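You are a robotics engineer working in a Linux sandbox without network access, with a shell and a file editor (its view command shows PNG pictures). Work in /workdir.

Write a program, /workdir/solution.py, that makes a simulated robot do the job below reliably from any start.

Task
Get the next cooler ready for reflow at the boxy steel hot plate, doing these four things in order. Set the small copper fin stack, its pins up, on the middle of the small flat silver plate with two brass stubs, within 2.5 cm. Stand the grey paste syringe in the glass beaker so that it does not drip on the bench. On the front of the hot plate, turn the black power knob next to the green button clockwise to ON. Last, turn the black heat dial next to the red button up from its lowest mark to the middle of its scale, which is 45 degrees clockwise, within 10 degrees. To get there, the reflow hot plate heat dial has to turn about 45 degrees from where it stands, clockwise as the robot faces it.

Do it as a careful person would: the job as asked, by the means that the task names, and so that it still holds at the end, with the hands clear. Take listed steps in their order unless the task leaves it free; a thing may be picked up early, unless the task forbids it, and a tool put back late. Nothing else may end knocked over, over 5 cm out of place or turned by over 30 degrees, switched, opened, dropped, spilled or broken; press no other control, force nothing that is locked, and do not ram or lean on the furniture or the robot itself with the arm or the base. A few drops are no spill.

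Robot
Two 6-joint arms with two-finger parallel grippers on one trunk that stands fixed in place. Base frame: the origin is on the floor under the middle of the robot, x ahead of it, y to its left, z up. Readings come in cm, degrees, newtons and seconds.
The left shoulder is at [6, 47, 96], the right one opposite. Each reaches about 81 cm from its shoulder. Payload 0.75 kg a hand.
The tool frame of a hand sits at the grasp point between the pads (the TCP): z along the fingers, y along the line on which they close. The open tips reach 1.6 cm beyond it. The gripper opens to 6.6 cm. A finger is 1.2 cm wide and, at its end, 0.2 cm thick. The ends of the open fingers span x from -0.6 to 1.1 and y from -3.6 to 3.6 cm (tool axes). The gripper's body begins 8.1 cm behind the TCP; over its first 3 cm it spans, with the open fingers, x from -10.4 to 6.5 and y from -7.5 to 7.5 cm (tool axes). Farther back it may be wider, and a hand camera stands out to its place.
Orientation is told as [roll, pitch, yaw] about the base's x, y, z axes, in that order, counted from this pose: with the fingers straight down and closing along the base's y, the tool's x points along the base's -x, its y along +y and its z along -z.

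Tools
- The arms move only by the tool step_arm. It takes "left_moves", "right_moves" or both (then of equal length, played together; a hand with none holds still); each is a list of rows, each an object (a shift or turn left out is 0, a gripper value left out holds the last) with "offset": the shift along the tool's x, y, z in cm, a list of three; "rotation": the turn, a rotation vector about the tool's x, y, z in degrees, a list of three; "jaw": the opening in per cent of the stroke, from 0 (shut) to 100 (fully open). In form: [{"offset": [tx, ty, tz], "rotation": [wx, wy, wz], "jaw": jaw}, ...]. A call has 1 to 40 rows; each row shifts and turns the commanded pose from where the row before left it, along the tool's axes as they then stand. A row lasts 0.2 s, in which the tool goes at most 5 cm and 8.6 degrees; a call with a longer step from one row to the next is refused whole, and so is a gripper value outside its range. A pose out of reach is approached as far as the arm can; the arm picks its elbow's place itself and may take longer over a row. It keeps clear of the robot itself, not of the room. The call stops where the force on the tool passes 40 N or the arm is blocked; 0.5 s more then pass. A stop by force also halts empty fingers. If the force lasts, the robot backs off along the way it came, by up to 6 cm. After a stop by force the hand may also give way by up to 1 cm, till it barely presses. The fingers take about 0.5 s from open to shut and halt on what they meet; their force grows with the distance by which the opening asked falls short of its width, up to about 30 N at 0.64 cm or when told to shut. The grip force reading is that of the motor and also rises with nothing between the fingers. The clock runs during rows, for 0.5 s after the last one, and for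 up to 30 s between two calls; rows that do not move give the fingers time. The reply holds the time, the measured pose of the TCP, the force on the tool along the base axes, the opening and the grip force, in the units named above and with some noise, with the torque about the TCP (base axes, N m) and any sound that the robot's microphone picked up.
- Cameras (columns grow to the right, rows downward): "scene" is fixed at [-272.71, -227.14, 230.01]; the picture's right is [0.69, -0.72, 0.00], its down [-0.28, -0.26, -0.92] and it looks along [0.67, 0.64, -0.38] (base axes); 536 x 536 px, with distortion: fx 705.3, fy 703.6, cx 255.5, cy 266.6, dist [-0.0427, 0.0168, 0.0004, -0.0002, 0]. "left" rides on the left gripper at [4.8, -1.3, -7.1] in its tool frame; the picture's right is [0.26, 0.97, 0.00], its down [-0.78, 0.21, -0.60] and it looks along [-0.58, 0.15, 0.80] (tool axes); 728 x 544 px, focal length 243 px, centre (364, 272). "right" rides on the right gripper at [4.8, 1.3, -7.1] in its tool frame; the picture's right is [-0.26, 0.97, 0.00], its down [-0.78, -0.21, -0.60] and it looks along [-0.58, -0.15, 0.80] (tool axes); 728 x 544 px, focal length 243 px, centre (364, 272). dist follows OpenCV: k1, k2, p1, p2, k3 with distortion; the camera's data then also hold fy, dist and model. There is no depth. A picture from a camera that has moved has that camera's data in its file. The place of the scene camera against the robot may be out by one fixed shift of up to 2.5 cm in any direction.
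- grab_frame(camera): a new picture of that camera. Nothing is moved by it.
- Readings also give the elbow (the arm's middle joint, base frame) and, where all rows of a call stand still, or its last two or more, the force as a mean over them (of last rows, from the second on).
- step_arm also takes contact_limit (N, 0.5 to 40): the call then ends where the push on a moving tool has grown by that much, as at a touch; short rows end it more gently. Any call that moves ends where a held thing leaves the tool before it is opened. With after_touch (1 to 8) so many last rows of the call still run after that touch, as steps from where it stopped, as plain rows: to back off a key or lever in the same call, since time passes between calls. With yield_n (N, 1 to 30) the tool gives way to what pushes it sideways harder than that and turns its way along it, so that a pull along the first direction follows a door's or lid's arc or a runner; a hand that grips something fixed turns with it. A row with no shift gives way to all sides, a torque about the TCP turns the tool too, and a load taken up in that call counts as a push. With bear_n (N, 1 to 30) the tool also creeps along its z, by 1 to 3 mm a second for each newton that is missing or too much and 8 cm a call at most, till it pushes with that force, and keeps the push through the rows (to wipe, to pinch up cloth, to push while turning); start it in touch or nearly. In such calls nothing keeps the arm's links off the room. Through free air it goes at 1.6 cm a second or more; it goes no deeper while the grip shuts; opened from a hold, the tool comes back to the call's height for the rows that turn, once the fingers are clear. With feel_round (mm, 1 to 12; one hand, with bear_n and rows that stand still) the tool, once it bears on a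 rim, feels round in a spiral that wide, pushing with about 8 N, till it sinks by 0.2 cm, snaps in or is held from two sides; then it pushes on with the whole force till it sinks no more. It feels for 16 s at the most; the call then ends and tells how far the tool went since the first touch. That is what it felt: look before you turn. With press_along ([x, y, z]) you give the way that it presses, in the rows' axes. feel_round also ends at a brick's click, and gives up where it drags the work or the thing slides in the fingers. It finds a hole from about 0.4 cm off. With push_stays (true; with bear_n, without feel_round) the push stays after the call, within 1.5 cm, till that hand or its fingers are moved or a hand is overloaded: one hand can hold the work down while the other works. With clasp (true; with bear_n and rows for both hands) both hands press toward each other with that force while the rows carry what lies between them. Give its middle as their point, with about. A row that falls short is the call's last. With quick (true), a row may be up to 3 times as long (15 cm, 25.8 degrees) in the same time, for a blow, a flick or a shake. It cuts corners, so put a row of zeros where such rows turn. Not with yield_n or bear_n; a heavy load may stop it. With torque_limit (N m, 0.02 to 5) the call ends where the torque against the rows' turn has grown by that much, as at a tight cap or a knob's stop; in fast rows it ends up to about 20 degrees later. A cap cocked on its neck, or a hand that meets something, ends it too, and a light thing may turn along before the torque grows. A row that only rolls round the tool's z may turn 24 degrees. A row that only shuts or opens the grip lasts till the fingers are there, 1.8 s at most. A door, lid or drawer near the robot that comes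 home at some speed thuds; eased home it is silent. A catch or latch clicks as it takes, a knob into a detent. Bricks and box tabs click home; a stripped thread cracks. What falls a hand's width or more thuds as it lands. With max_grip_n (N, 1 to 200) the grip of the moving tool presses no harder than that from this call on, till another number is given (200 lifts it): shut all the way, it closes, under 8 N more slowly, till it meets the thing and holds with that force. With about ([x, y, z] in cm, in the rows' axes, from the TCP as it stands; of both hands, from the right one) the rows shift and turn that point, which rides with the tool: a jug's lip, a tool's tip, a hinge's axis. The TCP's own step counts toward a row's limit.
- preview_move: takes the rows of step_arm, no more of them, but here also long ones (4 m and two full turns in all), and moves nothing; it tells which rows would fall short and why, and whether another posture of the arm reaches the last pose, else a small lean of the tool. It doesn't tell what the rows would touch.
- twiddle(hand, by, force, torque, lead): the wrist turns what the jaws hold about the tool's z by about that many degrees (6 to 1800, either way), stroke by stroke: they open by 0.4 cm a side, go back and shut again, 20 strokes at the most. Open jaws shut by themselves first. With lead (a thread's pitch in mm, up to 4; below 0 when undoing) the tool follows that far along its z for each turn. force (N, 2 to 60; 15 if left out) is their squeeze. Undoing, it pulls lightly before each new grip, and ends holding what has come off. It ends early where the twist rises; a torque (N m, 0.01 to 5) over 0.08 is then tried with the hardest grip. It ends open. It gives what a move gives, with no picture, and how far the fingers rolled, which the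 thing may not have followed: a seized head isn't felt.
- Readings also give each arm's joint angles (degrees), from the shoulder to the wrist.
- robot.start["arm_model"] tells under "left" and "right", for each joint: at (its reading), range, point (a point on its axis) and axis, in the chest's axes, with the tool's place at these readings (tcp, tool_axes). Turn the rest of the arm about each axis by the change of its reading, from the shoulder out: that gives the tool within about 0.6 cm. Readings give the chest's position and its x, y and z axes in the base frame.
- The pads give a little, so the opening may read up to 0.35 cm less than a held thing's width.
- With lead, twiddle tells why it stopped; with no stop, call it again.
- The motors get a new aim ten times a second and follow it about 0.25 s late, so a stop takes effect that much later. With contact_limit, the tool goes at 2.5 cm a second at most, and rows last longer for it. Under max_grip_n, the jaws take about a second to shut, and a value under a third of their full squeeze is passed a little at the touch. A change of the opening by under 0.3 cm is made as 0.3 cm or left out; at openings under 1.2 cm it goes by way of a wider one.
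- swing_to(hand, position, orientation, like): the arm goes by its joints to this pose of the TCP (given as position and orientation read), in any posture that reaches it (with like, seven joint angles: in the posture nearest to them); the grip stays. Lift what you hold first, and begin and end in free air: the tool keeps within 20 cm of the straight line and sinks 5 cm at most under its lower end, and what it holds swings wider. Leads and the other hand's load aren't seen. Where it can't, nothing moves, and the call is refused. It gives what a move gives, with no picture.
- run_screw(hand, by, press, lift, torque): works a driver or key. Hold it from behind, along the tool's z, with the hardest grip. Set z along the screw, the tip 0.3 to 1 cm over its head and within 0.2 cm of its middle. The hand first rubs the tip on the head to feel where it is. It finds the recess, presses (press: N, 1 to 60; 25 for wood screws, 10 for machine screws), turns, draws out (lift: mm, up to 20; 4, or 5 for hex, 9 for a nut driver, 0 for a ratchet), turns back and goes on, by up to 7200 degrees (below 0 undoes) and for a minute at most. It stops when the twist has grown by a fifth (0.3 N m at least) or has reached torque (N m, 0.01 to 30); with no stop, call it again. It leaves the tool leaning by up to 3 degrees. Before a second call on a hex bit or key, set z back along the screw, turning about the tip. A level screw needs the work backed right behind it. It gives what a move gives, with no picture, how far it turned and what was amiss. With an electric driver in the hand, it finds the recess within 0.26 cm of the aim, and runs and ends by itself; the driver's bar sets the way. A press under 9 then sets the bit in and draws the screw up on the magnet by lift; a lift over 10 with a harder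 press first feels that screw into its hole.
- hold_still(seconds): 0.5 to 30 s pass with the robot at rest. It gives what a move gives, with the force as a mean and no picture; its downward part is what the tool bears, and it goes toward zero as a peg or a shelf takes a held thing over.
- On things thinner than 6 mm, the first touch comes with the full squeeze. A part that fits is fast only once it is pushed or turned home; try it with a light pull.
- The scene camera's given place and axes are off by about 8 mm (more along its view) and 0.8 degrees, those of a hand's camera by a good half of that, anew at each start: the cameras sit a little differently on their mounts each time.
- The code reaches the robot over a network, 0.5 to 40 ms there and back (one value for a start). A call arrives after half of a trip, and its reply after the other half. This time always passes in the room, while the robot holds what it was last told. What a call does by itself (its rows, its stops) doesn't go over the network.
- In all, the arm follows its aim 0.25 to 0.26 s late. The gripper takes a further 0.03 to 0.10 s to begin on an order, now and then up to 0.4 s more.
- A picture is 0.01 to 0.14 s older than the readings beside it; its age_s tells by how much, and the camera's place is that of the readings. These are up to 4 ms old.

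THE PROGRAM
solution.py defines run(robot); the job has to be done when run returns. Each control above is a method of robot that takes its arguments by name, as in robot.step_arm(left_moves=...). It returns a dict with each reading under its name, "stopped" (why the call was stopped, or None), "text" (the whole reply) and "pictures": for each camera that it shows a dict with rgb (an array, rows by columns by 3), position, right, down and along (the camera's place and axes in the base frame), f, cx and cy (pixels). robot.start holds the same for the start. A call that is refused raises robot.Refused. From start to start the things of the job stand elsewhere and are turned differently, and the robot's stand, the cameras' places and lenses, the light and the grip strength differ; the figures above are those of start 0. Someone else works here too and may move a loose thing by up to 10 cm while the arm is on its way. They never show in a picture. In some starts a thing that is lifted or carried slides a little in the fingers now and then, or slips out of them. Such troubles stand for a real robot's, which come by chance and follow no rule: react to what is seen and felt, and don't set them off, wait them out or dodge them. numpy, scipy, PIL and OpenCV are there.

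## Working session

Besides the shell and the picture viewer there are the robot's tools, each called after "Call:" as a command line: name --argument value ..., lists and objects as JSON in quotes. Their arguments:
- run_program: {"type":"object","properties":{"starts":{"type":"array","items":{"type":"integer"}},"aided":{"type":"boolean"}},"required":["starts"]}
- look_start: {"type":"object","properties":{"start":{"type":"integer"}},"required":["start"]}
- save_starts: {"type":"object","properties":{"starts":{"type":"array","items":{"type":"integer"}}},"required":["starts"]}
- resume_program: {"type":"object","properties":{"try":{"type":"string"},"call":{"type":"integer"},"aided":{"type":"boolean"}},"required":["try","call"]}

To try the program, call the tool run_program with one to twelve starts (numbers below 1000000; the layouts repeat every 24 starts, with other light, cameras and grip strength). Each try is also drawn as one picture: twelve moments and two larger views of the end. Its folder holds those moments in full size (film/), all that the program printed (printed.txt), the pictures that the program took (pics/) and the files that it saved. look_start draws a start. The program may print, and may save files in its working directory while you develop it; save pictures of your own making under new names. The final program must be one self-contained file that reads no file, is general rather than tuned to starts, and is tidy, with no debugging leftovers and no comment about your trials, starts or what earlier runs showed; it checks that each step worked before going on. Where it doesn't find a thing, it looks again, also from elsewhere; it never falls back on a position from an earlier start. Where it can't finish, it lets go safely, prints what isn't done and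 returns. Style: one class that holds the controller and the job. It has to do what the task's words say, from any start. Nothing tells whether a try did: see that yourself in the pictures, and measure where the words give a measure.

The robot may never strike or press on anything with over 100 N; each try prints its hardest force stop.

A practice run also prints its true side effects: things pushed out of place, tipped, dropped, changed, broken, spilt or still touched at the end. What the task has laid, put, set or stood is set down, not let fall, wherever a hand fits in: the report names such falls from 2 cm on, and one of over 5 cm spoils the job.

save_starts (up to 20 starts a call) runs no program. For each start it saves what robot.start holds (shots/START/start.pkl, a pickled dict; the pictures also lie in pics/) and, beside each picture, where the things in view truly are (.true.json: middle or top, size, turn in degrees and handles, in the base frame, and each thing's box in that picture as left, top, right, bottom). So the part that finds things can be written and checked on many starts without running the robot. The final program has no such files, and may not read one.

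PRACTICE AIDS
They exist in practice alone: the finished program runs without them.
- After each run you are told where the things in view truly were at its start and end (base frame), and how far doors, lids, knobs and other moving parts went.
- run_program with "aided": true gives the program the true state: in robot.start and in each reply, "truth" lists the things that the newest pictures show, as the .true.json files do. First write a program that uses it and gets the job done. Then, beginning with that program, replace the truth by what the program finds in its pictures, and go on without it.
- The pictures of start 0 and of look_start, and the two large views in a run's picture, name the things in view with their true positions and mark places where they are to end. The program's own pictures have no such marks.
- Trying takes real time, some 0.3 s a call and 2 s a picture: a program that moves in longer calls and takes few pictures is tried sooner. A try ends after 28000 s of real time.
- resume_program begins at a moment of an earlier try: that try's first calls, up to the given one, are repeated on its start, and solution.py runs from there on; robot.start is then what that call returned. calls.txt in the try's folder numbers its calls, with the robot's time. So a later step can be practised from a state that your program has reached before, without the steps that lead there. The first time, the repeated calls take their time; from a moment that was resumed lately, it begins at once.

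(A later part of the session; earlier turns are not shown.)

Call:
run_program --starts '[100,101,106,114,118,119,96,105]'

```text
start 100: the program ran to its end; ended at 371 s after 208 calls; force stops 0; side effects: none; picture: runs/030_start100/film.png
truly, at the start (base frame, cm): pasted fin stack middle [53.9, 0.1, 86.1], turned 15.0 degrees; dull cold plate middle [38.3, 13.7, 85.7], turned -132.0 degrees; paste syringe middle [37.4, -3.3, 85.9], turned -79.0 degrees; glass beaker middle [45.0, -9.6, 89.7], turned 90.0 degrees; reflow hot plate power switch middle [56.8, 14.8, 89.8], turned to 0.0 degrees (shut 0.0, open 90.0); reflow hot plate heat dial middle [56.8, -5.8, 91.0], turned to 0.0 degrees (shut 0.0, open 90.0); contact thermometer middle [42.5, -26.5, 86.2], turned 70.0 degrees; reflow hot plate stop button middle [57.3, 1.6, 89.8], slid to -0.0 (shut 0.0, open 0.4); reflow hot plate start button middle [57.3, 7.2, 89.8], slid to -0.0 (shut 0.0, open 0.4)
truly, at the end (base frame, cm): pasted fin stack middle [39.1, 14.3, 87.5], turned 48.0 degrees; dull cold plate middle [38.3, 13.7, 85.7], turned -132.0 degrees; paste syringe middle [44.8, -8.8, 90.7], turned -62.0 degrees; glass beaker middle [45.0, -9.5, 89.7], turned 90.0 degrees; reflow hot plate power switch middle [56.8, 14.8, 89.8], turned to 90.0 degrees (shut 0.0, open 90.0); reflow hot plate heat dial middle [56.8, -5.8, 91.0], turned to 41.0 degrees (shut 0.0, open 90.0); contact thermometer middle [42.5, -26.5, 86.2], turned 70.0 degrees; new filter cartridge middle [45.0, 62.0, 87.0], turned -87.0 degrees; fume extractor filter door middle [63.2, 59.5, 100.6], turned to 0.0 degrees (shut 0.0, open 110.0)
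truly, parts that move: reflow hot plate power switch turns from 0 (shut) to 90 (open) degrees: 0 at the start, 0 to 90 on the way, 90 at the end; reflow hot plate heat dial turns from 0 (shut) to 90 (open) degrees: 0 at the start, 0 to 44.9 on the way, 41 at the end; reflow hot plate stop button slides from 0 (shut) to 4 (open) mm: -0 at the start, -0 to -0 on the way, -0 at the end; reflow hot plate start button slides from 0 (shut) to 4 (open) mm: -0 at the start, -0 to -0 on the way, -0 at the end; fume extractor filter door turns from 0 (shut) to 110 (open) degrees: 0 at the start, 0 to 0 on the way, 0 at the end; soldering bench solder drawer slides from 0 (shut) to 384 (open) mm: 0 at the start, 0 to 0 on the way, 0 at the end

start 101: the program ran to its end; ended at 338 s after 173 calls; force stops 0; side effects: none; picture: runs/030_start101/film.png
truly, at the start (base frame, cm): pasted fin stack middle [47.8, -6.9, 86.1], turned 97.0 degrees; dull cold plate middle [48.7, 16.9, 85.7], turned 161.0 degrees; paste syringe middle [34.7, 4.1, 85.9], turned -118.0 degrees; glass beaker middle [33.9, -8.7, 89.7], turned -59.0 degrees; reflow hot plate power switch middle [56.8, 4.8, 89.8], turned to 0.0 degrees (shut 0.0, open 90.0); reflow hot plate heat dial middle [56.8, -15.8, 91.0], turned to 0.0 degrees (shut 0.0, open 90.0); reflow hot plate stop button middle [57.3, -8.4, 89.8], slid to -0.0 (shut 0.0, open 0.4); reflow hot plate start button middle [57.3, -2.8, 89.8], slid to -0.0 (shut 0.0, open 0.4); contact thermometer middle [50.8, -28.6, 86.2], turned 70.0 degrees
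truly, at the end (base frame, cm): pasted fin stack middle [49.8, 16.4, 87.5], turned 174.0 degrees; dull cold plate middle [48.7, 16.9, 85.7], turned 160.0 degrees; paste syringe middle [34.1, -9.8, 90.7], turned 66.0 degrees; glass beaker middle [33.9, -8.7, 89.7], turned -59.0 degrees; reflow hot plate power switch middle [56.8, 4.8, 89.8], turned to 90.0 degrees (shut 0.0, open 90.0); reflow hot plate heat dial middle [56.8, -15.8, 91.0], turned to 44.7 degrees (shut 0.0, open 90.0); new filter cartridge middle [45.0, 52.0, 87.0], turned -87.0 degrees; fume extractor filter door middle [63.2, 49.5, 100.6], turned to 0.0 degrees (shut 0.0, open 110.0); contact thermometer middle [50.8, -28.6, 86.2], turned 70.0 degrees; fume extractor power switch middle [62.8, 56.0, 91.0], turned to 0.0 degrees (shut 0.0, open 90.0)
truly, parts that move: reflow hot plate power switch turns from 0 (shut) to 90 (open) degrees: 0 at the start, 0 to 90 on the way, 90 at the end; reflow hot plate heat dial turns from 0 (shut) to 90 (open) degrees: 0 at the start, 0 to 44.7 on the way, 44.7 at the end; reflow hot plate stop button slides from 0 (shut) to 4 (open) mm: -0 at the start, -0 to -0 on the way, -0 at the end; reflow hot plate start button slides from 0 (shut) to 4 (open) mm: -0 at the start, -0 to -0 on the way, -0 at the end; fume extractor filter door turns from 0 (shut) to 110 (open) degrees: 0 at the start, 0 to 0 on the way, 0 at the end; fume extractor power switch turns from 0 (shut) to 90 (open) degrees: 0 at the start, 0 to 0 on the way, 0 at the end; soldering bench solder drawer slides from 0 (shut) to 384 (open) mm: 0 at the start, 0 to 0 on the way, 0 at the end

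start 106: the program ran to its end; ended at 402 s after 223 calls; force stops 1, the hardest at 40 N; side effects: none; picture: runs/030_start106/film.png
truly, at the start (base frame, cm): pasted fin stack middle [51.8, -1.5, 86.1], turned -54.0 degrees; dull cold plate middle [56.7, 13.1, 85.7], turned 129.0 degrees; paste syringe middle [40.7, 1.0, 85.9], turned 121.0 degrees; glass beaker middle [38.5, -21.7, 89.7], turned -83.0 degrees; reflow hot plate power switch middle [61.8, -0.2, 89.8], turned to 0.0 degrees (shut 0.0, open 90.0); reflow hot plate heat dial middle [61.8, -20.8, 91.0], turned to 0.0 degrees (shut 0.0, open 90.0); contact thermometer middle [52.0, -33.6, 86.2], turned 70.0 degrees; reflow hot plate stop button middle [62.4, -13.4, 89.8], slid to -0.0 (shut 0.0, open 0.4); reflow hot plate start button middle [62.4, -7.7, 89.8], slid to -0.0 (shut 0.0, open 0.4)
truly, at the end (base frame, cm): pasted fin stack middle [57.2, 12.4, 87.5], turned -51.0 degrees; dull cold plate middle [56.7, 13.1, 85.7], turned 129.0 degrees; paste syringe middle [39.2, -22.4, 90.7], turned 148.0 degrees; glass beaker middle [38.5, -21.7, 89.7], turned -83.0 degrees; reflow hot plate power switch middle [61.8, -0.2, 89.8], turned to 90.0 degrees (shut 0.0, open 90.0); reflow hot plate heat dial middle [61.8, -20.8, 91.0], turned to 44.6 degrees (shut 0.0, open 90.0); new filter cartridge middle [50.0, 47.0, 87.0], turned -87.0 degrees; contact thermometer middle [52.0, -33.6, 86.2], turned 70.0 degrees; fume extractor filter door middle [68.2, 44.5, 100.6], turned to 0.0 degrees (shut 0.0, open 110.0)
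truly, parts that move: reflow hot plate power switch turns from 0 (shut) to 90 (open) degrees: 0 at the start, 0 to 90 on the way, 90 at the end; reflow hot plate heat dial turns from 0 (shut) to 90 (open) degrees: 0 at the start, 0 to 44.6 on the way, 44.6 at the end; reflow hot plate stop button slides from 0 (shut) to 4 (open) mm: -0 at the start, -0 to -0 on the way, -0 at the end; reflow hot plate start button slides from 0 (shut) to 4 (open) mm: -0 at the start, -0 to -0 on the way, -0 at the end; fume extractor filter door turns from 0 (shut) to 110 (open) degrees: 0 at the start, 0 to 0 on the way, 0 at the end; fume extractor power switch turns from 0 (shut) to 90 (open) degrees: 0 at the start, 0 to 0 on the way, 0 at the end; soldering bench solder drawer slides from 0 (shut) to 384 (open) mm: 0 at the start, 0 to 0 on the way, 0 at the end; fume extractor fan turns from 0 (shut) to 360 (open) degrees: 0 at the start, 0 to 0 on the way, 0 at the end
At 311 s a move was stopped in row 15 (left hand): the force on the tool passed its limit at 40 N (the readings are from after the stop); the commanded pose is now the measured one.

start 114: the program ran to its end; ended at 450 s after 246 calls; force stops 0; side effects: none; picture: runs/030_start114/film.png
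truly, at the start (base frame, cm): pasted fin stack middle [54.2, 1.7, 86.1], turned -69.0 degrees; dull cold plate middle [39.2, 8.9, 85.7], turned 19.0 degrees; paste syringe middle [43.7, -5.6, 85.9], turned 139.0 degrees; glass beaker middle [34.0, -25.6, 89.7], turned 103.0 degrees; force stand middle [-148.1, -17.8, 97.5], turned -90.0 degrees; reflow hot plate power switch middle [56.8, 4.8, 89.8], turned to 0.0 degrees (shut 0.0, open 90.0); reflow hot plate heat dial middle [56.8, -15.8, 91.0], turned to 0.0 degrees (shut 0.0, open 90.0); contact thermometer middle [50.1, -28.6, 86.2], turned 70.0 degrees; reflow hot plate stop button middle [57.3, -8.4, 89.8], slid to -0.0 (shut 0.0, open 0.4); reflow hot plate start button middle [57.3, -2.8, 89.8], slid to -0.0 (shut 0.0, open 0.4)
truly, at the end (base frame, cm): pasted fin stack middle [38.3, 8.4, 87.5], turned 18.0 degrees; dull cold plate middle [39.2, 8.9, 85.7], turned 19.0 degrees; paste syringe middle [34.7, -26.0, 90.7], turned 137.0 degrees; glass beaker middle [34.1, -25.6, 89.7], turned 103.0 degrees; force stand middle [-148.1, -17.8, 97.5], turned -90.0 degrees; reflow hot plate power switch middle [56.8, 4.8, 89.8], turned to 90.0 degrees (shut 0.0, open 90.0); reflow hot plate heat dial middle [56.8, -15.8, 91.0], turned to 45.5 degrees (shut 0.0, open 90.0); new filter cartridge middle [45.0, 52.0, 87.0], turned -87.0 degrees; fume extractor filter door middle [63.2, 49.5, 100.6], turned to 0.0 degrees (shut 0.0, open 110.0); contact thermometer middle [50.1, -28.6, 86.2], turned 70.0 degrees; fume extractor power switch middle [62.8, 56.0, 91.0], turned to 0.0 degrees (shut 0.0, open 90.0)
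truly, parts that move: reflow hot plate power switch turns from 0 (shut) to 90 (open) degrees: 0 at the start, 0 to 90 on the way, 90 at the end; reflow hot plate heat dial turns from 0 (shut) to 90 (open) degrees: 0 at the start, 0 to 45.5 on the way, 45.5 at the end; reflow hot plate stop button slides from 0 (shut) to 4 (open) mm: -0 at the start, -0 to -0 on the way, -0 at the end; reflow hot plate start button slides from 0 (shut) to 4 (open) mm: -0 at the start, -0 to -0 on the way, -0 at the end; fume extractor filter door turns from 0 (shut) to 110 (open) degrees: 0 at the start, 0 to 0 on the way, 0 at the end; fume extractor power switch turns from 0 (shut) to 90 (open) degrees: 0 at the start, 0 to 0 on the way, 0 at the end; soldering bench solder drawer slides from 0 (shut) to 384 (open) mm: 0 at the start, 0 to 0 on the way, 0 at the end; soldering bench fins drawer slides from 0 (shut) to 384 (open) mm: 0 at the start, 0 to 0 on the way, 0 at the end
The syringe has slipped from the right hand.

start 118: the program ran to its end; ended at 333 s after 186 calls; force stops 0; side effects: none; picture: runs/030_start118/film.png
truly, at the start (base frame, cm): pasted fin stack middle [55.8, 14.8, 86.1], turned 174.0 degrees; dull cold plate middle [47.5, 28.7, 85.7], turned 74.0 degrees; paste syringe middle [38.6, 11.2, 85.9], turned 84.0 degrees; glass beaker middle [37.4, -11.9, 89.7], turned -171.0 degrees; reflow hot plate power switch middle [61.8, 19.8, 89.8], turned to 0.0 degrees (shut 0.0, open 90.0); reflow hot plate heat dial middle [61.8, -0.8, 91.0], turned to 0.0 degrees (shut 0.0, open 90.0); contact thermometer middle [51.3, -13.6, 86.2], turned 70.0 degrees; reflow hot plate start button middle [62.3, 12.2, 89.8], slid to -0.0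 (shut 0.0, open 0.4); reflow hot plate stop button middle [62.3, 6.6, 89.8], slid to -0.0 (shut 0.0, open 0.4)
truly, at the end (base frame, cm): pasted fin stack middle [47.4, 27.8, 87.5], turned 74.0 degrees; dull cold plate middle [47.5, 28.7, 85.7], turned 74.0 degrees; paste syringe middle [37.4, -12.4, 90.7], turned 93.0 degrees; glass beaker middle [37.3, -11.5, 89.7], turned -170.0 degrees; reflow hot plate power switch middle [61.8, 19.8, 89.8], turned to 90.0 degrees (shut 0.0, open 90.0); reflow hot plate heat dial middle [61.8, -0.8, 91.0], turned to 46.4 degrees (shut 0.0, open 90.0); new filter cartridge middle [50.0, 67.0, 87.0], turned -87.0 degrees
truly, parts that move: reflow hot plate power switch turns from 0 (shut) to 90 (open) degrees: 0 at the start, 0 to 90 on the way, 90 at the end; reflow hot plate heat dial turns from 0 (shut) to 90 (open) degrees: 0 at the start, 0 to 46.4 on the way, 46.4 at the end; reflow hot plate start button slides from 0 (shut) to 4 (open) mm: -0 at the start, -0 to -0 on the way, -0 at the end; reflow hot plate stop button slides from 0 (shut) to 4 (open) mm: -0 at the start, -0 to -0 on the way, -0 at the end; fume extractor filter door turns from 0 (shut) to 110 (open) degrees: 0 at the start, 0 to 0 on the way, 0 at the end; fume extractor power switch turns from 0 (shut) to 90 (open) degrees: 0 at the start, 0 to 0 on the way, 0 at the end; fume extractor fan turns from 0 (shut) to 360 (open) degrees: 0 at the start, 0 to 0 on the way, 0 at the end; soldering bench solder drawer slides from 0 (shut) to 384 (open) mm: 0 at the start, 0 to 0 on the way, 0 at the end

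start 119: the program ran to its end; ended at 493 s after 273 calls; force stops 0; side effects: none; picture: runs/030_start119/film.png
truly, at the start (base frame, cm): pasted fin stack middle [50.1, -5.8, 86.1], turned 43.0 degrees; dull cold plate middle [55.1, 17.3, 85.7], turned -27.0 degrees; paste syringe middle [36.8, -2.9, 85.9], turned 36.0 degrees; glass beaker middle [40.0, -17.6, 89.7], turned 90.0 degrees; reflow hot plate power switch middle [61.8, 9.8, 89.8], turned to 0.0 degrees (shut 0.0, open 90.0); reflow hot plate heat dial middle [61.8, -10.8, 91.0], turned to 0.0 degrees (shut 0.0, open 90.0); contact thermometer middle [47.5, -30.0, 86.2], turned 70.0 degrees; reflow hot plate stop button middle [62.3, -3.4, 89.8], slid to -0.0 (shut 0.0, open 0.4); reflow hot plate start button middle [62.3, 2.2, 89.8], slid to -0.0 (shut 0.0, open 0.4)
truly, at the end (base frame, cm): pasted fin stack middle [54.5, 17.5, 87.5], turned -11.0 degrees; dull cold plate middle [55.1, 17.3, 85.7], turned -27.0 degrees; paste syringe middle [39.9, -16.4, 90.7], turned 76.0 degrees; glass beaker middle [40.0, -17.2, 89.7], turned 91.0 degrees; reflow hot plate power switch middle [61.8, 9.8, 89.8], turned to 90.0 degrees (shut 0.0, open 90.0); reflow hot plate heat dial middle [61.8, -10.8, 91.0], turned to 44.8 degrees (shut 0.0, open 90.0); contact thermometer middle [47.5, -30.0, 86.2], turned 70.0 degrees; new filter cartridge middle [50.0, 57.0, 87.0], turned -87.0 degrees; fume extractor filter door middle [68.2, 54.5, 100.6], turned to 0.0 degrees (shut 0.0, open 110.0)
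truly, parts that move: reflow hot plate power switch turns from 0 (shut) to 90 (open) degrees: 0 at the start, 0 to 90 on the way, 90 at the end; reflow hot plate heat dial turns from 0 (shut) to 90 (open) degrees: 0 at the start, 0 to 44.8 on the way, 44.8 at the end; reflow hot plate stop button slides from 0 (shut) to 4 (open) mm: -0 at the start, -0 to -0 on the way, -0 at the end; reflow hot plate start button slides from 0 (shut) to 4 (open) mm: -0 at the start, -0 to -0 on the way, -0 at the end; fume extractor filter door turns from 0 (shut) to 110 (open) degrees: 0 at the start, 0 to 0 on the way, 0 at the end; soldering bench solder drawer slides from 0 (shut) to 384 (open) mm: 0 at the start, 0 to 0 on the way, 0 at the end; soldering bench fins drawer slides from 0 (shut) to 384 (open) mm: 0 at the start, 0 to 0 on the way, 0 at the end
The syringe has slipped from the right hand.

start 96: the program ran to its end; ended at 519 s after 313 calls; force stops 0; side effects: none; picture: runs/030_start96/film.png
truly, at the start (base frame, cm): pasted fin stack middle [64.3, -15.5, 86.1], turned -70.0 degrees; dull cold plate middle [60.7, 8.8, 85.7], turned 129.0 degrees; glass beaker middle [45.6, -28.1, 89.7], turned 90.0 degrees; force stand middle [-138.1, -27.8, 97.5], turned -90.0 degrees; reflow hot plate power switch middle [66.8, -5.2, 89.8], turned to 0.0 degrees (shut 0.0, open 90.0); reflow hot plate heat dial middle [66.8, -25.8, 91.0], turned to 0.0 degrees (shut 0.0, open 90.0); new filter cartridge middle [55.0, 42.0, 87.0], turned -87.0 degrees; contact thermometer middle [60.9, -38.6, 86.2], turned 70.0 degrees; reflow hot plate stop button middle [67.3, -18.4, 89.8], slid to -0.0 (shut 0.0, open 0.4); reflow hot plate start button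 middle [67.3, -12.8, 89.8], slid to -0.0 (shut 0.0, open 0.4)
truly, at the end (base frame, cm): pasted fin stack middle [61.1, 8.2, 87.5], turned -50.0 degrees; dull cold plate middle [60.7, 8.8, 85.7], turned 130.0 degrees; paste syringe middle [46.2, -28.7, 90.7], turned 140.0 degrees; glass beaker middle [45.6, -28.1, 89.7], turned 90.0 degrees; force stand middle [-138.1, -27.8, 97.5], turned -90.0 degrees; reflow hot plate power switch middle [66.8, -5.2, 89.8], turned to 90.0 degrees (shut 0.0, open 90.0); reflow hot plate heat dial middle [66.8, -25.8, 91.0], turned to 44.8 degrees (shut 0.0, open 90.0); new filter cartridge middle [55.0, 42.0, 87.0], turned -87.0 degrees; contact thermometer middle [60.9, -38.6, 86.2], turned 70.0 degrees
truly, parts that move: reflow hot plate power switch turns from 0 (shut) to 90 (open) degrees: 0 at the start, 0 to 90 on the way, 90 at the end; reflow hot plate heat dial turns from 0 (shut) to 90 (open) degrees: 0 at the start, 0 to 44.8 on the way, 44.8 at the end; reflow hot plate stop button slides from 0 (shut) to 4 (open) mm: -0 at the start, -0 to -0 on the way, -0 at the end; reflow hot plate start button slides from 0 (shut) to 4 (open) mm: -0 at the start, -0 to -0 on the way, -0 at the end; fume extractor filter door turns from 0 (shut) to 110 (open) degrees: 0 at the start, 0 to 0 on the way, 0 at the end; soldering bench solder drawer slides from 0 (shut) to 384 (open) mm: 0 at the start, 0 to 0 on the way, 0 at the end; fume extractor power switch turns from 0 (shut) to 90 (open) degrees: 0 at the start, 0 to 0 on the way, 0 at the end; fume extractor fan turns from 0 (shut) to 360 (open) degrees: 0 at the start, 0 to 0 on the way, 0 at the end
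The fin stack has slipped from the right hand.

start 105: the program ran to its end; ended at 361 s after 204 calls; force stops 0; side effects: none; picture: runs/030_start105/film.png
truly, at the start (base frame, cm): pasted fin stack middle [54.3, 9.9, 86.1], turned -179.0 degrees; dull cold plate middle [40.1, 20.4, 85.7], turned 157.0 degrees; paste syringe middle [37.3, 12.2, 85.9], turned 5.0 degrees; glass beaker middle [43.4, -9.5, 89.7], turned -94.0 degrees; reflow hot plate power switch middle [56.8, 14.8, 89.8], turned to 0.0 degrees (shut 0.0, open 90.0); reflow hot plate heat dial middle [56.8, -5.8, 91.0], turned to 0.0 degrees (shut 0.0, open 90.0); contact thermometer middle [42.5, -26.5, 86.2], turned 70.0 degrees; reflow hot plate start button middle [57.3, 7.2, 89.8], slid to -0.0 (shut 0.0, open 0.4); reflow hot plate stop button middle [57.3, 1.6, 89.8], slid to -0.0 (shut 0.0, open 0.4)
truly, at the end (base frame, cm): pasted fin stack middle [41.0, 19.9, 87.5], turned 171.0 degrees; dull cold plate middle [40.1, 20.4, 85.7], turned 157.0 degrees; paste syringe middle [43.3, -9.0, 90.7], turned -85.0 degrees; glass beaker middle [43.5, -9.4, 89.7], turned -93.0 degrees; reflow hot plate power switch middle [56.8, 14.8, 89.8], turned to 90.0 degrees (shut 0.0, open 90.0); reflow hot plate heat dial middle [56.8, -5.8, 91.0], turned to 44.9 degrees (shut 0.0, open 90.0); contact thermometer middle [42.5, -26.5, 86.2], turned 70.0 degrees; new filter cartridge middle [45.0, 62.0, 87.0], turned -87.0 degrees; fume extractor filter door middle [63.2, 59.5, 100.6], turned to 0.0 degrees (shut 0.0, open 110.0)
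truly, parts that move: reflow hot plate power switch turns from 0 (shut) to 90 (open) degrees: 0 at the start, 0 to 90 on the way, 90 at the end; reflow hot plate heat dial turns from 0 (shut) to 90 (open) degrees: 0 at the start, 0 to 44.9 on the way, 44.9 at the end; reflow hot plate start button slides from 0 (shut) to 4 (open) mm: -0 at the start, -0 to -0 on the way, -0 at the end; reflow hot plate stop button slides from 0 (shut) to 4 (open) mm: -0 at the start, -0 to -0 on the way, -0 at the end; fume extractor filter door turns from 0 (shut) to 110 (open) degrees: 0 at the start, 0 to 0 on the way, 0 at the end; soldering bench solder drawer slides from 0 (shut) to 384 (open) mm: 0 at the start, 0 to 0 on the way, 0 at the end
```

Call:
run_program --starts '[97,98,99,102,103,104,107,108]'

```text
start 97: the program ran to its end; ended at 391 s after 222 calls; force stops 0; side effects: none; picture: runs/031_start97/film.png
truly, at the start (base frame, cm): pasted fin stack middle [58.9, -9.0, 86.1], turned -33.0 degrees; dull cold plate middle [49.2, 14.0, 85.7], turned 54.0 degrees; paste syringe middle [45.2, -16.8, 85.9], turned 10.0 degrees; glass beaker middle [45.0, -23.9, 89.7], turned 90.0 degrees; force stand middle [-138.1, -17.8, 97.5], turned -90.0 degrees; reflow hot plate power switch middle [66.8, 4.8, 89.8], turned to 0.0 degrees (shut 0.0, open 90.0); reflow hot plate heat dial middle [66.8, -15.8, 91.0], turned to 0.0 degrees (shut 0.0, open 90.0); contact thermometer middle [52.5, -36.3, 86.2], turned 70.0 degrees
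truly, at the end (base frame, cm): pasted fin stack middle [48.9, 13.3, 87.5], turned -125.0 degrees; dull cold plate middle [49.2, 14.0, 85.7], turned 54.0 degrees; paste syringe middle [44.8, -22.8, 90.7], turned -65.0 degrees; glass beaker middle [45.0, -23.9, 89.7], turned 90.0 degrees; force stand middle [-138.1, -17.8, 97.5], turned -90.0 degrees; reflow hot plate power switch middle [66.8, 4.8, 89.8], turned to 90.0 degrees (shut 0.0, open 90.0); contact thermometer middle [52.5, -36.3, 86.2], turned 70.0 degrees; new filter cartridge middle [55.0, 52.0, 87.0], turned -87.0 degrees
truly, parts that move: reflow hot plate power switch turns from 0 (shut) to 90 (open) degrees: 0 at the start, 0 to 90 on the way, 90 at the end; reflow hot plate heat dial turns from 0 (shut) to 90 (open) degrees: 0 at the start, 0 to 45.5 on the way, 45.5 at the end; reflow hot plate start button slides from 0 (shut) to 4 (open) mm: -0 at the start, -0 to -0 on the way, -0 at the end; reflow hot plate stop button slides from 0 (shut) to 4 (open) mm: -0 at the start, -0 to -0 on the way, -0 at the end; fume extractor filter door turns from 0 (shut) to 110 (open) degrees: 0 at the start, 0 to 0 on the way, 0 at the end; soldering bench solder drawer slides from 0 (shut) to 384 (open) mm: 0 at the start, 0 to 0 on the way, 0 at the end

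start 98: the program ran to its end; ended at 744 s after 336 calls; force stops 0; side effects: none; picture: runs/031_start98/film.png
truly, at the start (base frame, cm): pasted fin stack middle [47.8, -26.6, 86.1], turned -170.0 degrees; dull cold plate middle [43.2, 5.5, 85.7], turned -73.0 degrees; paste syringe middle [35.6, -12.7, 85.9], turned 141.0 degrees; glass beaker middle [35.0, -29.7, 89.7], turned 90.0 degrees; reflow hot plate power switch middle [56.8, -5.2, 89.8], turned to 0.0 degrees (shut 0.0, open 90.0); reflow hot plate heat dial middle [56.8, -25.8, 91.0], turned to 0.0 degrees (shut 0.0, open 90.0); new filter cartridge middle [45.0, 42.0, 87.0], turned -87.0 degrees; contact thermometer middle [42.5, -42.1, 86.2], turned 70.0 degrees; reflow hot plate stop button middle [57.3, -18.4, 89.8], slid to -0.0 (shut 0.0, open 0.4); fume extractor filter door middle [63.2, 39.5, 100.6], turned to 0.0 degrees (shut 0.0, open 110.0); reflow hot plate start button middle [57.3, -12.8, 89.8], slid to -0.0 (shut 0.0, open 0.4); unbrazed chamber middle [44.1, 68.5, 85.2], turned -85.0 degrees; fume extractor power switch middle [62.8, 46.0, 91.0], turned to 0.0 degrees (shut 0.0, open 90.0)
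truly, at the end (base frame, cm): pasted fin stack middle [43.1, 6.2, 87.5], turned -89.0 degrees; dull cold plate middle [43.2, 5.5, 85.7], turned -73.0 degrees; paste syringe middle [41.6, -22.6, 90.3], turned -35.0 degrees; glass beaker middle [35.0, -29.7, 89.7], turned 90.0 degrees; reflow hot plate power switch middle [56.8, -5.2, 89.8], turned to 0.0 degrees (shut 0.0, open 90.0); reflow hot plate heat dial middle [56.8, -25.8, 91.0], turned to 0.0 degrees (shut 0.0, open 90.0); contact thermometer middle [42.5, -42.1, 86.2], turned 70.0 degrees; new filter cartridge middle [45.0, 42.0, 87.0], turned -87.0 degrees; fume extractor filter door middle [63.2, 39.5, 100.6], turned to 0.0 degrees (shut 0.0, open 110.0); fume extractor power switch middle [62.8, 46.0, 91.0], turned to 0.0 degrees (shut 0.0, open 90.0)
truly, parts that move: reflow hot plate power switch turns from 0 (shut) to 90 (open) degrees: 0 at the start, 0 to 0 on the way, 0 at the end; reflow hot plate heat dial turns from 0 (shut) to 90 (open) degrees: 0 at the start, 0 to 0 on the way, 0 at the end; reflow hot plate stop button slides from 0 (shut) to 4 (open) mm: -0 at the start, -0 to -0 on the way, -0 at the end; fume extractor filter door turns from 0 (shut) to 110 (open) degrees: 0 at the start, 0 to 0 on the way, 0 at the end; reflow hot plate start button slides from 0 (shut) to 4 (open) mm: -0 at the start, -0 to -0 on the way, -0 at the end; fume extractor power switch turns from 0 (shut) to 90 (open) degrees: 0 at the start, 0 to 0 on the way, 0 at the end; soldering bench solder drawer slides from 0 (shut) to 384 (open) mm: 0 at the start, 0 to 0 on the way, 0 at the end; soldering bench fins drawer slides from 0 (shut) to 384 (open) mm: 0 at the start, 0 to 0 on the way, 0 at the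 end
The fin stack has slipped from the right hand.
The syringe has slipped from the right hand.
Stopped: the syringe does not come to stand in the beaker. Not done: stand the syringe in the beaker; turn the power on; turn the heat dial to the middle of its scale.

start 99: the program ran to its end; ended at 310 s after 172 calls; force stops 0; side effects: none; picture: runs/031_start99/film.png
truly, at the start (base frame, cm): pasted fin stack middle [51.8, -3.8, 86.1], turned 134.0 degrees; dull cold plate middle [44.1, 20.9, 85.7], turned 16.0 degrees; paste syringe middle [32.8, 2.9, 85.9], turned 100.0 degrees; glass beaker middle [31.4, -12.9, 89.7], turned 86.0 degrees; force stand middle [-148.1, -7.8, 97.5], turned -90.0 degrees; reflow hot plate power switch middle [56.8, 14.8, 89.8], turned to 0.0 degrees (shut 0.0, open 90.0); reflow hot plate heat dial middle [56.8, -5.8, 91.0], turned to 0.0 degrees (shut 0.0, open 90.0); contact thermometer middle [42.5, -27.1, 86.2], turned 70.0 degrees; reflow hot plate stop button middle [57.3, 1.6, 89.8], slid to -0.0 (shut 0.0, open 0.4); reflow hot plate start button middle [57.3, 7.3, 89.8], slid to -0.0 (shut 0.0, open 0.4)
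truly, at the end (base frame, cm): pasted fin stack middle [43.4, 20.4, 87.5], turned -165.0 degrees; dull cold plate middle [44.1, 20.9, 85.7], turned 16.0 degrees; paste syringe middle [31.0, -13.4, 90.8], turned 76.0 degrees; glass beaker middle [31.4, -12.8, 89.7], turned 87.0 degrees; force stand middle [-148.1, -7.8, 97.5], turned -90.0 degrees; reflow hot plate power switch middle [56.8, 14.8, 89.8], turned to 90.0 degrees (shut 0.0, open 90.0); reflow hot plate heat dial middle [56.8, -5.8, 91.0], turned to 44.7 degrees (shut 0.0, open 90.0); contact thermometer middle [42.5, -27.1, 86.2], turned 70.0 degrees; new filter cartridge middle [45.0, 62.0, 87.0], turned -87.0 degrees; fume extractor filter door middle [63.2, 59.5, 100.6], turned to 0.0 degrees (shut 0.0, open 110.0)
truly, parts that move: reflow hot plate power switch turns from 0 (shut) to 90 (open) degrees: 0 at the start, 0 to 90 on the way, 90 at the end; reflow hot plate heat dial turns from 0 (shut) to 90 (open) degrees: 0 at the start, 0 to 44.8 on the way, 44.7 at the end; reflow hot plate stop button slides from 0 (shut) to 4 (open) mm: -0 at the start, -0 to -0 on the way, -0 at the end; reflow hot plate start button slides from 0 (shut) to 4 (open) mm: -0 at the start, -0 to -0 on the way, -0 at the end; fume extractor filter door turns from 0 (shut) to 110 (open) degrees: 0 at the start, 0 to 0 on the way, 0 at the end; soldering bench solder drawer slides from 0 (shut) to 384 (open) mm: 0 at the start, 0 to 0 on the way, 0 at the end; soldering bench fins drawer slides from 0 (shut) to 384 (open) mm: 0 at the start, 0 to 0 on the way, 0 at the end

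start 102: the program ran to its end; ended at 353 s after 200 calls; force stops 0; side effects: none; picture: runs/031_start102/film.png
truly, at the start (base frame, cm): pasted fin stack middle [36.3, -2.2, 86.1], turned 90.0 degrees; dull cold plate middle [55.7, 17.4, 85.7], turned 50.0 degrees; paste syringe middle [50.8, -10.6, 85.9], turned -116.0 degrees; glass beaker middle [40.0, -15.6, 89.7], turned 90.0 degrees; reflow hot plate power switch middle [61.8, 9.8, 89.8], turned to 0.0 degrees (shut 0.0, open 90.0); reflow hot plate heat dial middle [61.8, -10.8, 91.0], turned to 0.0 degrees (shut 0.0, open 90.0); contact thermometer middle [47.5, -28.0, 86.2], turned 70.0 degrees; reflow hot plate start button middle [62.3, 2.2, 89.8], slid to -0.0 (shut 0.0, open 0.4); reflow hot plate stop button middle [62.3, -3.4, 89.8], slid to -0.0 (shut 0.0, open 0.4)
truly, at the end (base frame, cm): pasted fin stack middle [55.0, 16.5, 87.5], turned -145.0 degrees; dull cold plate middle [55.7, 17.4, 85.7], turned 50.0 degrees; paste syringe middle [39.6, -14.6, 90.7], turned -61.0 degrees; glass beaker middle [40.0, -15.5, 89.7], turned 90.0 degrees; reflow hot plate power switch middle [61.8, 9.8, 89.8], turned to 90.0 degrees (shut 0.0, open 90.0); reflow hot plate heat dial middle [61.8, -10.8, 91.0], turned to 44.9 degrees (shut 0.0, open 90.0); contact thermometer middle [47.5, -28.0, 86.2], turned 70.0 degrees; new filter cartridge middle [50.0, 57.0, 87.0], turned -87.0 degrees; fume extractor filter door middle [68.2, 54.5, 100.6], turned to 0.0 degrees (shut 0.0, open 110.0)
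truly, parts that move: reflow hot plate power switch turns from 0 (shut) to 90 (open) degrees: 0 at the start, 0 to 90 on the way, 90 at the end; reflow hot plate heat dial turns from 0 (shut) to 90 (open) degrees: 0 at the start, 0 to 44.9 on the way, 44.9 at the end; reflow hot plate start button slides from 0 (shut) to 4 (open) mm: -0 at the start, -0 to -0 on the way, -0 at the end; reflow hot plate stop button slides from 0 (shut) to 4 (open) mm: -0 at the start, -0 to -0 on the way, -0 at the end; fume extractor filter door turns from 0 (shut) to 110 (open) degrees: 0 at the start, 0 to 0 on the way, 0 at the end; soldering bench solder drawer slides from 0 (shut) to 384 (open) mm: 0 at the start, 0 to 0 on the way, 0 at the end; soldering bench fins drawer slides from 0 (shut) to 384 (open) mm: 0 at the start, 0 to 0 on the way, 0 at the end

start 103: the program ran to its end; ended at 321 s after 206 calls; force stops 0; side effects: none; picture: runs/031_start103/film.png
truly, at the start (base frame, cm): pasted fin stack middle [50.0, -5.1, 86.1], turned 11.0 degrees; dull cold plate middle [53.2, 6.7, 85.7], turned -6.0 degrees; paste syringe middle [42.9, 5.1, 85.9], turned 93.0 degrees; glass beaker middle [36.9, -17.6, 89.7], turned -88.0 degrees; reflow hot plate power switch middle [61.8, 9.8, 89.8], turned to 0.0 degrees (shut 0.0, open 90.0); reflow hot plate heat dial middle [61.8, -10.8, 91.0], turned to 0.0 degrees (shut 0.0, open 90.0); contact thermometer middle [47.5, -31.6, 86.2], turned 70.0 degrees; reflow hot plate stop button middle [62.3, -3.4, 89.8], slid to -0.0 (shut 0.0, open 0.4); reflow hot plate start button middle [62.3, 2.2, 89.8], slid to -0.0 (shut 0.0, open 0.4)
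truly, at the end (base frame, cm): pasted fin stack middle [51.8, 7.1, 87.5], turned 39.0 degrees; dull cold plate middle [53.2, 6.7, 85.7], turned -6.0 degrees; paste syringe middle [37.3, -18.6, 90.7], turned 130.0 degrees; glass beaker middle [36.9, -17.6, 89.7], turned -89.0 degrees; reflow hot plate power switch middle [61.8, 9.8, 89.8], turned to 90.0 degrees (shut 0.0, open 90.0); reflow hot plate heat dial middle [61.8, -10.8, 91.0], turned to 45.0 degrees (shut 0.0, open 90.0); contact thermometer middle [47.5, -31.6, 86.2], turned 70.0 degrees; new filter cartridge middle [50.0, 57.0, 87.0], turned -87.0 degrees; fume extractor filter door middle [68.2, 54.5, 100.6], turned to 0.0 degrees (shut 0.0, open 110.0)
truly, parts that move: reflow hot plate power switch turns from 0 (shut) to 90 (open) degrees: 0 at the start, 0 to 90 on the way, 90 at the end; reflow hot plate heat dial turns from 0 (shut) to 90 (open) degrees: 0 at the start, 0 to 45 on the way, 45 at the end; reflow hot plate stop button slides from 0 (shut) to 4 (open) mm: -0 at the start, -0 to -0 on the way, -0 at the end; reflow hot plate start button slides from 0 (shut) to 4 (open) mm: -0 at the start, -0 to -0 on the way, -0 at the end; fume extractor filter door turns from 0 (shut) to 110 (open) degrees: 0 at the start, 0 to 0 on the way, 0 at the end; soldering bench solder drawer slides from 0 (shut) to 384 (open) mm: 0 at the start, 0 to 0 on the way, 0 at the end

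start 104: the program ran to its end; ended at 251 s after 169 calls; force stops 0; side effects: none; picture: runs/031_start104/film.png
truly, at the start (base frame, cm): pasted fin stack middle [54.9, 33.4, 86.1], turned 0.0 degrees; dull cold plate middle [55.1, 44.6, 85.7], turned 166.0 degrees; paste syringe middle [44.9, 36.5, 85.9], turned 79.0 degrees; glass beaker middle [39.3, 19.5, 89.7], turned 175.0 degrees; force stand middle [-143.1, 17.2, 97.5], turned -90.0 degrees; reflow hot plate power switch middle [61.8, 39.8, 89.8], turned to 0.0 degrees (shut 0.0, open 90.0); reflow hot plate heat dial middle [61.8, 19.2, 91.0], turned to 0.0 degrees (shut 0.0, open 90.0); hand brush middle [47.0, -72.0, 88.9], turned -85.0 degrees; reflow hot plate start button middle [62.3, 32.2, 89.8], slid to -0.0 (shut 0.0, open 0.4); reflow hot plate stop button middle [62.3, 26.6, 89.8], slid to -0.0 (shut 0.0, open 0.4)
truly, at the end (base frame, cm): pasted fin stack middle [55.9, 44.3, 87.5], turned -15.0 degrees; dull cold plate middle [55.1, 44.6, 85.7], turned 166.0 degrees; paste syringe middle [39.2, 18.5, 90.7], turned 67.0 degrees; glass beaker middle [39.3, 19.5, 89.7], turned 175.0 degrees; force stand middle [-143.1, 17.2, 97.5], turned -90.0 degrees; reflow hot plate power switch middle [61.8, 39.8, 89.8], turned to 90.0 degrees (shut 0.0, open 90.0); reflow hot plate heat dial middle [61.8, 19.2, 91.0], turned to 44.8 degrees (shut 0.0, open 90.0); hand brush middle [47.0, -72.0, 88.9], turned -85.0 degrees
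truly, parts that move: reflow hot plate power switch turns from 0 (shut) to 90 (open) degrees: 0 at the start, 0 to 90 on the way, 90 at the end; reflow hot plate heat dial turns from 0 (shut) to 90 (open) degrees: 0 at the start, 0 to 44.8 on the way, 44.8 at the end; reflow hot plate start button slides from 0 (shut) to 4 (open) mm: -0 at the start, -0 to -0 on the way, -0 at the end; reflow hot plate stop button slides from 0 (shut) to 4 (open) mm: -0 at the start, -0 to -0 on the way, -0 at the end; soldering bench solder drawer slides from 0 (shut) to 384 (open) mm: 0 at the start, 0 to 0 on the way, 0 at the end; fume extractor filter door turns from 0 (shut) to 110 (open) degrees: 0 at the start, 0 to 0 on the way, 0 at the end

start 107: the program ran to its end; ended at 341 s after 194 calls; force stops 0; side effects: none; picture: runs/031_start107/film.png
truly, at the start (base frame, cm): pasted fin stack middle [50.1, 1.4, 86.1], turned -114.0 degrees; dull cold plate middle [38.5, 11.9, 85.7], turned 171.0 degrees; paste syringe middle [35.6, -4.7, 85.9], turned -47.0 degrees; glass beaker middle [34.3, -20.9, 89.7], turned 27.0 degrees; reflow hot plate power switch middle [56.8, 4.8, 89.8], turned to 0.0 degrees (shut 0.0, open 90.0); reflow hot plate heat dial middle [56.8, -15.8, 91.0], turned to 0.0 degrees (shut 0.0, open 90.0); contact thermometer middle [49.4, -28.6, 86.2], turned 70.0 degrees; reflow hot plate stop button middle [57.3, -8.4, 89.8], slid to -0.0 (shut 0.0, open 0.4); reflow hot plate start button middle [57.3, -2.8, 89.8], slid to -0.0 (shut 0.0, open 0.4)
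truly, at the end (base frame, cm): pasted fin stack middle [39.6, 11.8, 87.5], turned -128.0 degrees; dull cold plate middle [38.5, 11.9, 85.7], turned 171.0 degrees; paste syringe middle [34.8, -21.0, 90.7], turned 13.0 degrees; glass beaker middle [34.3, -20.9, 89.7], turned 27.0 degrees; reflow hot plate power switch middle [56.8, 4.8, 89.8], turned to 90.0 degrees (shut 0.0, open 90.0); reflow hot plate heat dial middle [56.8, -15.8, 91.0], turned to 45.0 degrees (shut 0.0, open 90.0); new filter cartridge middle [45.0, 52.0, 87.0], turned -87.0 degrees; contact thermometer middle [49.4, -28.6, 86.2], turned 70.0 degrees; fume extractor filter door middle [63.2, 49.5, 100.6], turned to 0.0 degrees (shut 0.0, open 110.0)
truly, parts that move: reflow hot plate power switch turns from 0 (shut) to 90 (open) degrees: 0 at the start, 0 to 90 on the way, 90 at the end; reflow hot plate heat dial turns from 0 (shut) to 90 (open) degrees: 0 at the start, 0 to 45 on the way, 45 at the end; reflow hot plate stop button slides from 0 (shut) to 4 (open) mm: -0 at the start, -0 to -0 on the way, -0 at the end; reflow hot plate start button slides from 0 (shut) to 4 (open) mm: -0 at the start, -0 to -0 on the way, -0 at the end; fume extractor filter door turns from 0 (shut) to 110 (open) degrees: 0 at the start, 0 to 0 on the way, 0 at the end; fume extractor power switch turns from 0 (shut) to 90 (open) degrees: 0 at the start, 0 to 0 on the way, 0 at the end; soldering bench solder drawer slides from 0 (shut) to 384 (open) mm: 0 at the start, 0 to 0 on the way, 0 at the end

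start 108: the program ran to its end; ended at 386 s after 211 calls; force stops 0; side effects: none; picture: runs/031_start108/film.png
truly, at the start (base frame, cm): pasted fin stack middle [49.8, -21.8, 86.1], turned -80.0 degrees; dull cold plate middle [51.4, 4.6, 85.7], turned -27.0 degrees; paste syringe middle [34.9, -10.9, 85.9], turned 63.0 degrees; glass beaker middle [31.6, -35.5, 89.7], turned -174.0 degrees; force stand middle [-148.1, -17.8, 97.5], turned -90.0 degrees; reflow hot plate power switch middle [56.8, 4.8, 89.8], turned to 0.0 degrees (shut 0.0, open 90.0); reflow hot plate heat dial middle [56.8, -15.8, 91.0], turned to 0.0 degrees (shut 0.0, open 90.0); contact thermometer middle [42.5, -38.2, 86.2], turned 70.0 degrees; new filter cartridge middle [45.0, 52.0, 87.0], turned -87.0 degrees; fume extractor filter door middle [63.2, 49.5, 100.6], turned to 0.0 degrees (shut 0.0, open 110.0); fume extractor power switch middle [62.8, 56.0, 91.0], turned to 0.0 degrees (shut 0.0, open 90.0)
truly, at the end (base frame, cm): pasted fin stack middle [50.6, 4.7, 87.5], turned -147.0 degrees; dull cold plate middle [51.3, 4.6, 85.7], turned -26.0 degrees; paste syringe middle [31.1, -34.7, 90.7], turned -72.0 degrees; glass beaker middle [31.6, -35.5, 89.7], turned -174.0 degrees; force stand middle [-148.1, -17.8, 97.5], turned -90.0 degrees; reflow hot plate power switch middle [56.8, 4.8, 89.8], turned to 90.0 degrees (shut 0.0, open 90.0); reflow hot plate heat dial middle [56.8, -15.8, 91.0], turned to 44.6 degrees (shut 0.0, open 90.0); contact thermometer middle [42.5, -38.2, 86.2], turned 70.0 degrees; new filter cartridge middle [45.0, 52.0, 87.0], turned -87.0 degrees; fume extractor filter door middle [63.2, 49.5, 100.6], turned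 to 0.0 degrees (shut 0.0, open 110.0)
truly, parts that move: reflow hot plate power switch turns from 0 (shut) to 90 (open) degrees: 0 at the start, 0 to 90 on the way, 90 at the end; reflow hot plate heat dial turns from 0 (shut) to 90 (open) degrees: 0 at the start, 0 to 44.7 on the way, 44.6 at the end; fume extractor filter door turns from 0 (shut) to 110 (open) degrees: 0 at the start, 0 to 0 on the way, 0 at the end; fume extractor power switch turns from 0 (shut) to 90 (open) degrees: 0 at the start, 0 to 0 on the way, 0 at the end; reflow hot plate start button slides from 0 (shut) to 4 (open) mm: -0 at the start, -0 to -0 on the way, -0 at the end; reflow hot plate stop button slides from 0 (shut) to 4 (open) mm: -0 at the start, -0 to -0 on the way, -0 at the end; soldering bench solder drawer slides from 0 (shut) to 384 (open) mm: 0 at the start, 0 to 0 on the way, 0 at the end; soldering bench fins drawer slides from 0 (shut) to 384 (open) mm: 0 at the start, 0 to 0 on the way, 0 at the end
```

```bash
cd /workdir && ls runs/031_start98/pics/*.png | sed 's/.*\///; s/.png//' | tr '\n' ' '
```

```text
000_left 000_right 000_scene 006_left 009_left 013_left 016_left 020_left 023_left 028_right 032_right 035_right 039_right 043_right 047_right 050_right 055_left 060_right 089_right 093_right 097_right 125_right 129_right 149_right 164_right 168_right 172_right 195_right 199_right 202_right 205_right 209_right 212_right 215_right 219_right 223_left 226_left 231_right 234_right 238_right 241_right 244_right 248_right 252_left 257_right 260_right 263_right 267_right 270_right 273_right 278_left 282_right 285_right 289_right 292_right 295_right 298_right 303_left 307_right 311_right 314_right 317_right 320_right 324_right 328_left 332_right 336_right 339_right 342_right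 345_right 348_right 353_left 357_right 360_right 364_right 367_right 370_right 373_right 378_left 
```

```bash
cd /workdir && cat > tmp/pp.py <<'E'
import sys,glob,cv2,numpy as np
cols,w=int(sys.argv[1]),int(sys.argv[2]);ims=[]
for a in sys.argv[3:]:
    run,ns=a.split(':')
    for n in ns.split(','):
        f=glob.glob(f'runs/{run}/pics/{int(n):03d}_*.png')[0]
        im=cv2.resize(cv2.imread(f),(w,int(w*544/728)),interpolation=cv2.INTER_AREA); cv2.putText(im,f.split('/')[-1],(5,18),0,0.6,(0,255,255),2); ims.append(im)
while len(ims)%cols: ims.append(ims[0]*0)
cv2.imwrite('tmp/a.png',np.vstack([np.hstack(ims[i:i+cols]) for i in range(0,len(ims),cols)]))
E
python3 tmp/pp.py 3 440 031_start98:168,172,195,199,205,209,212,215,219
```

```text
(no output)
```

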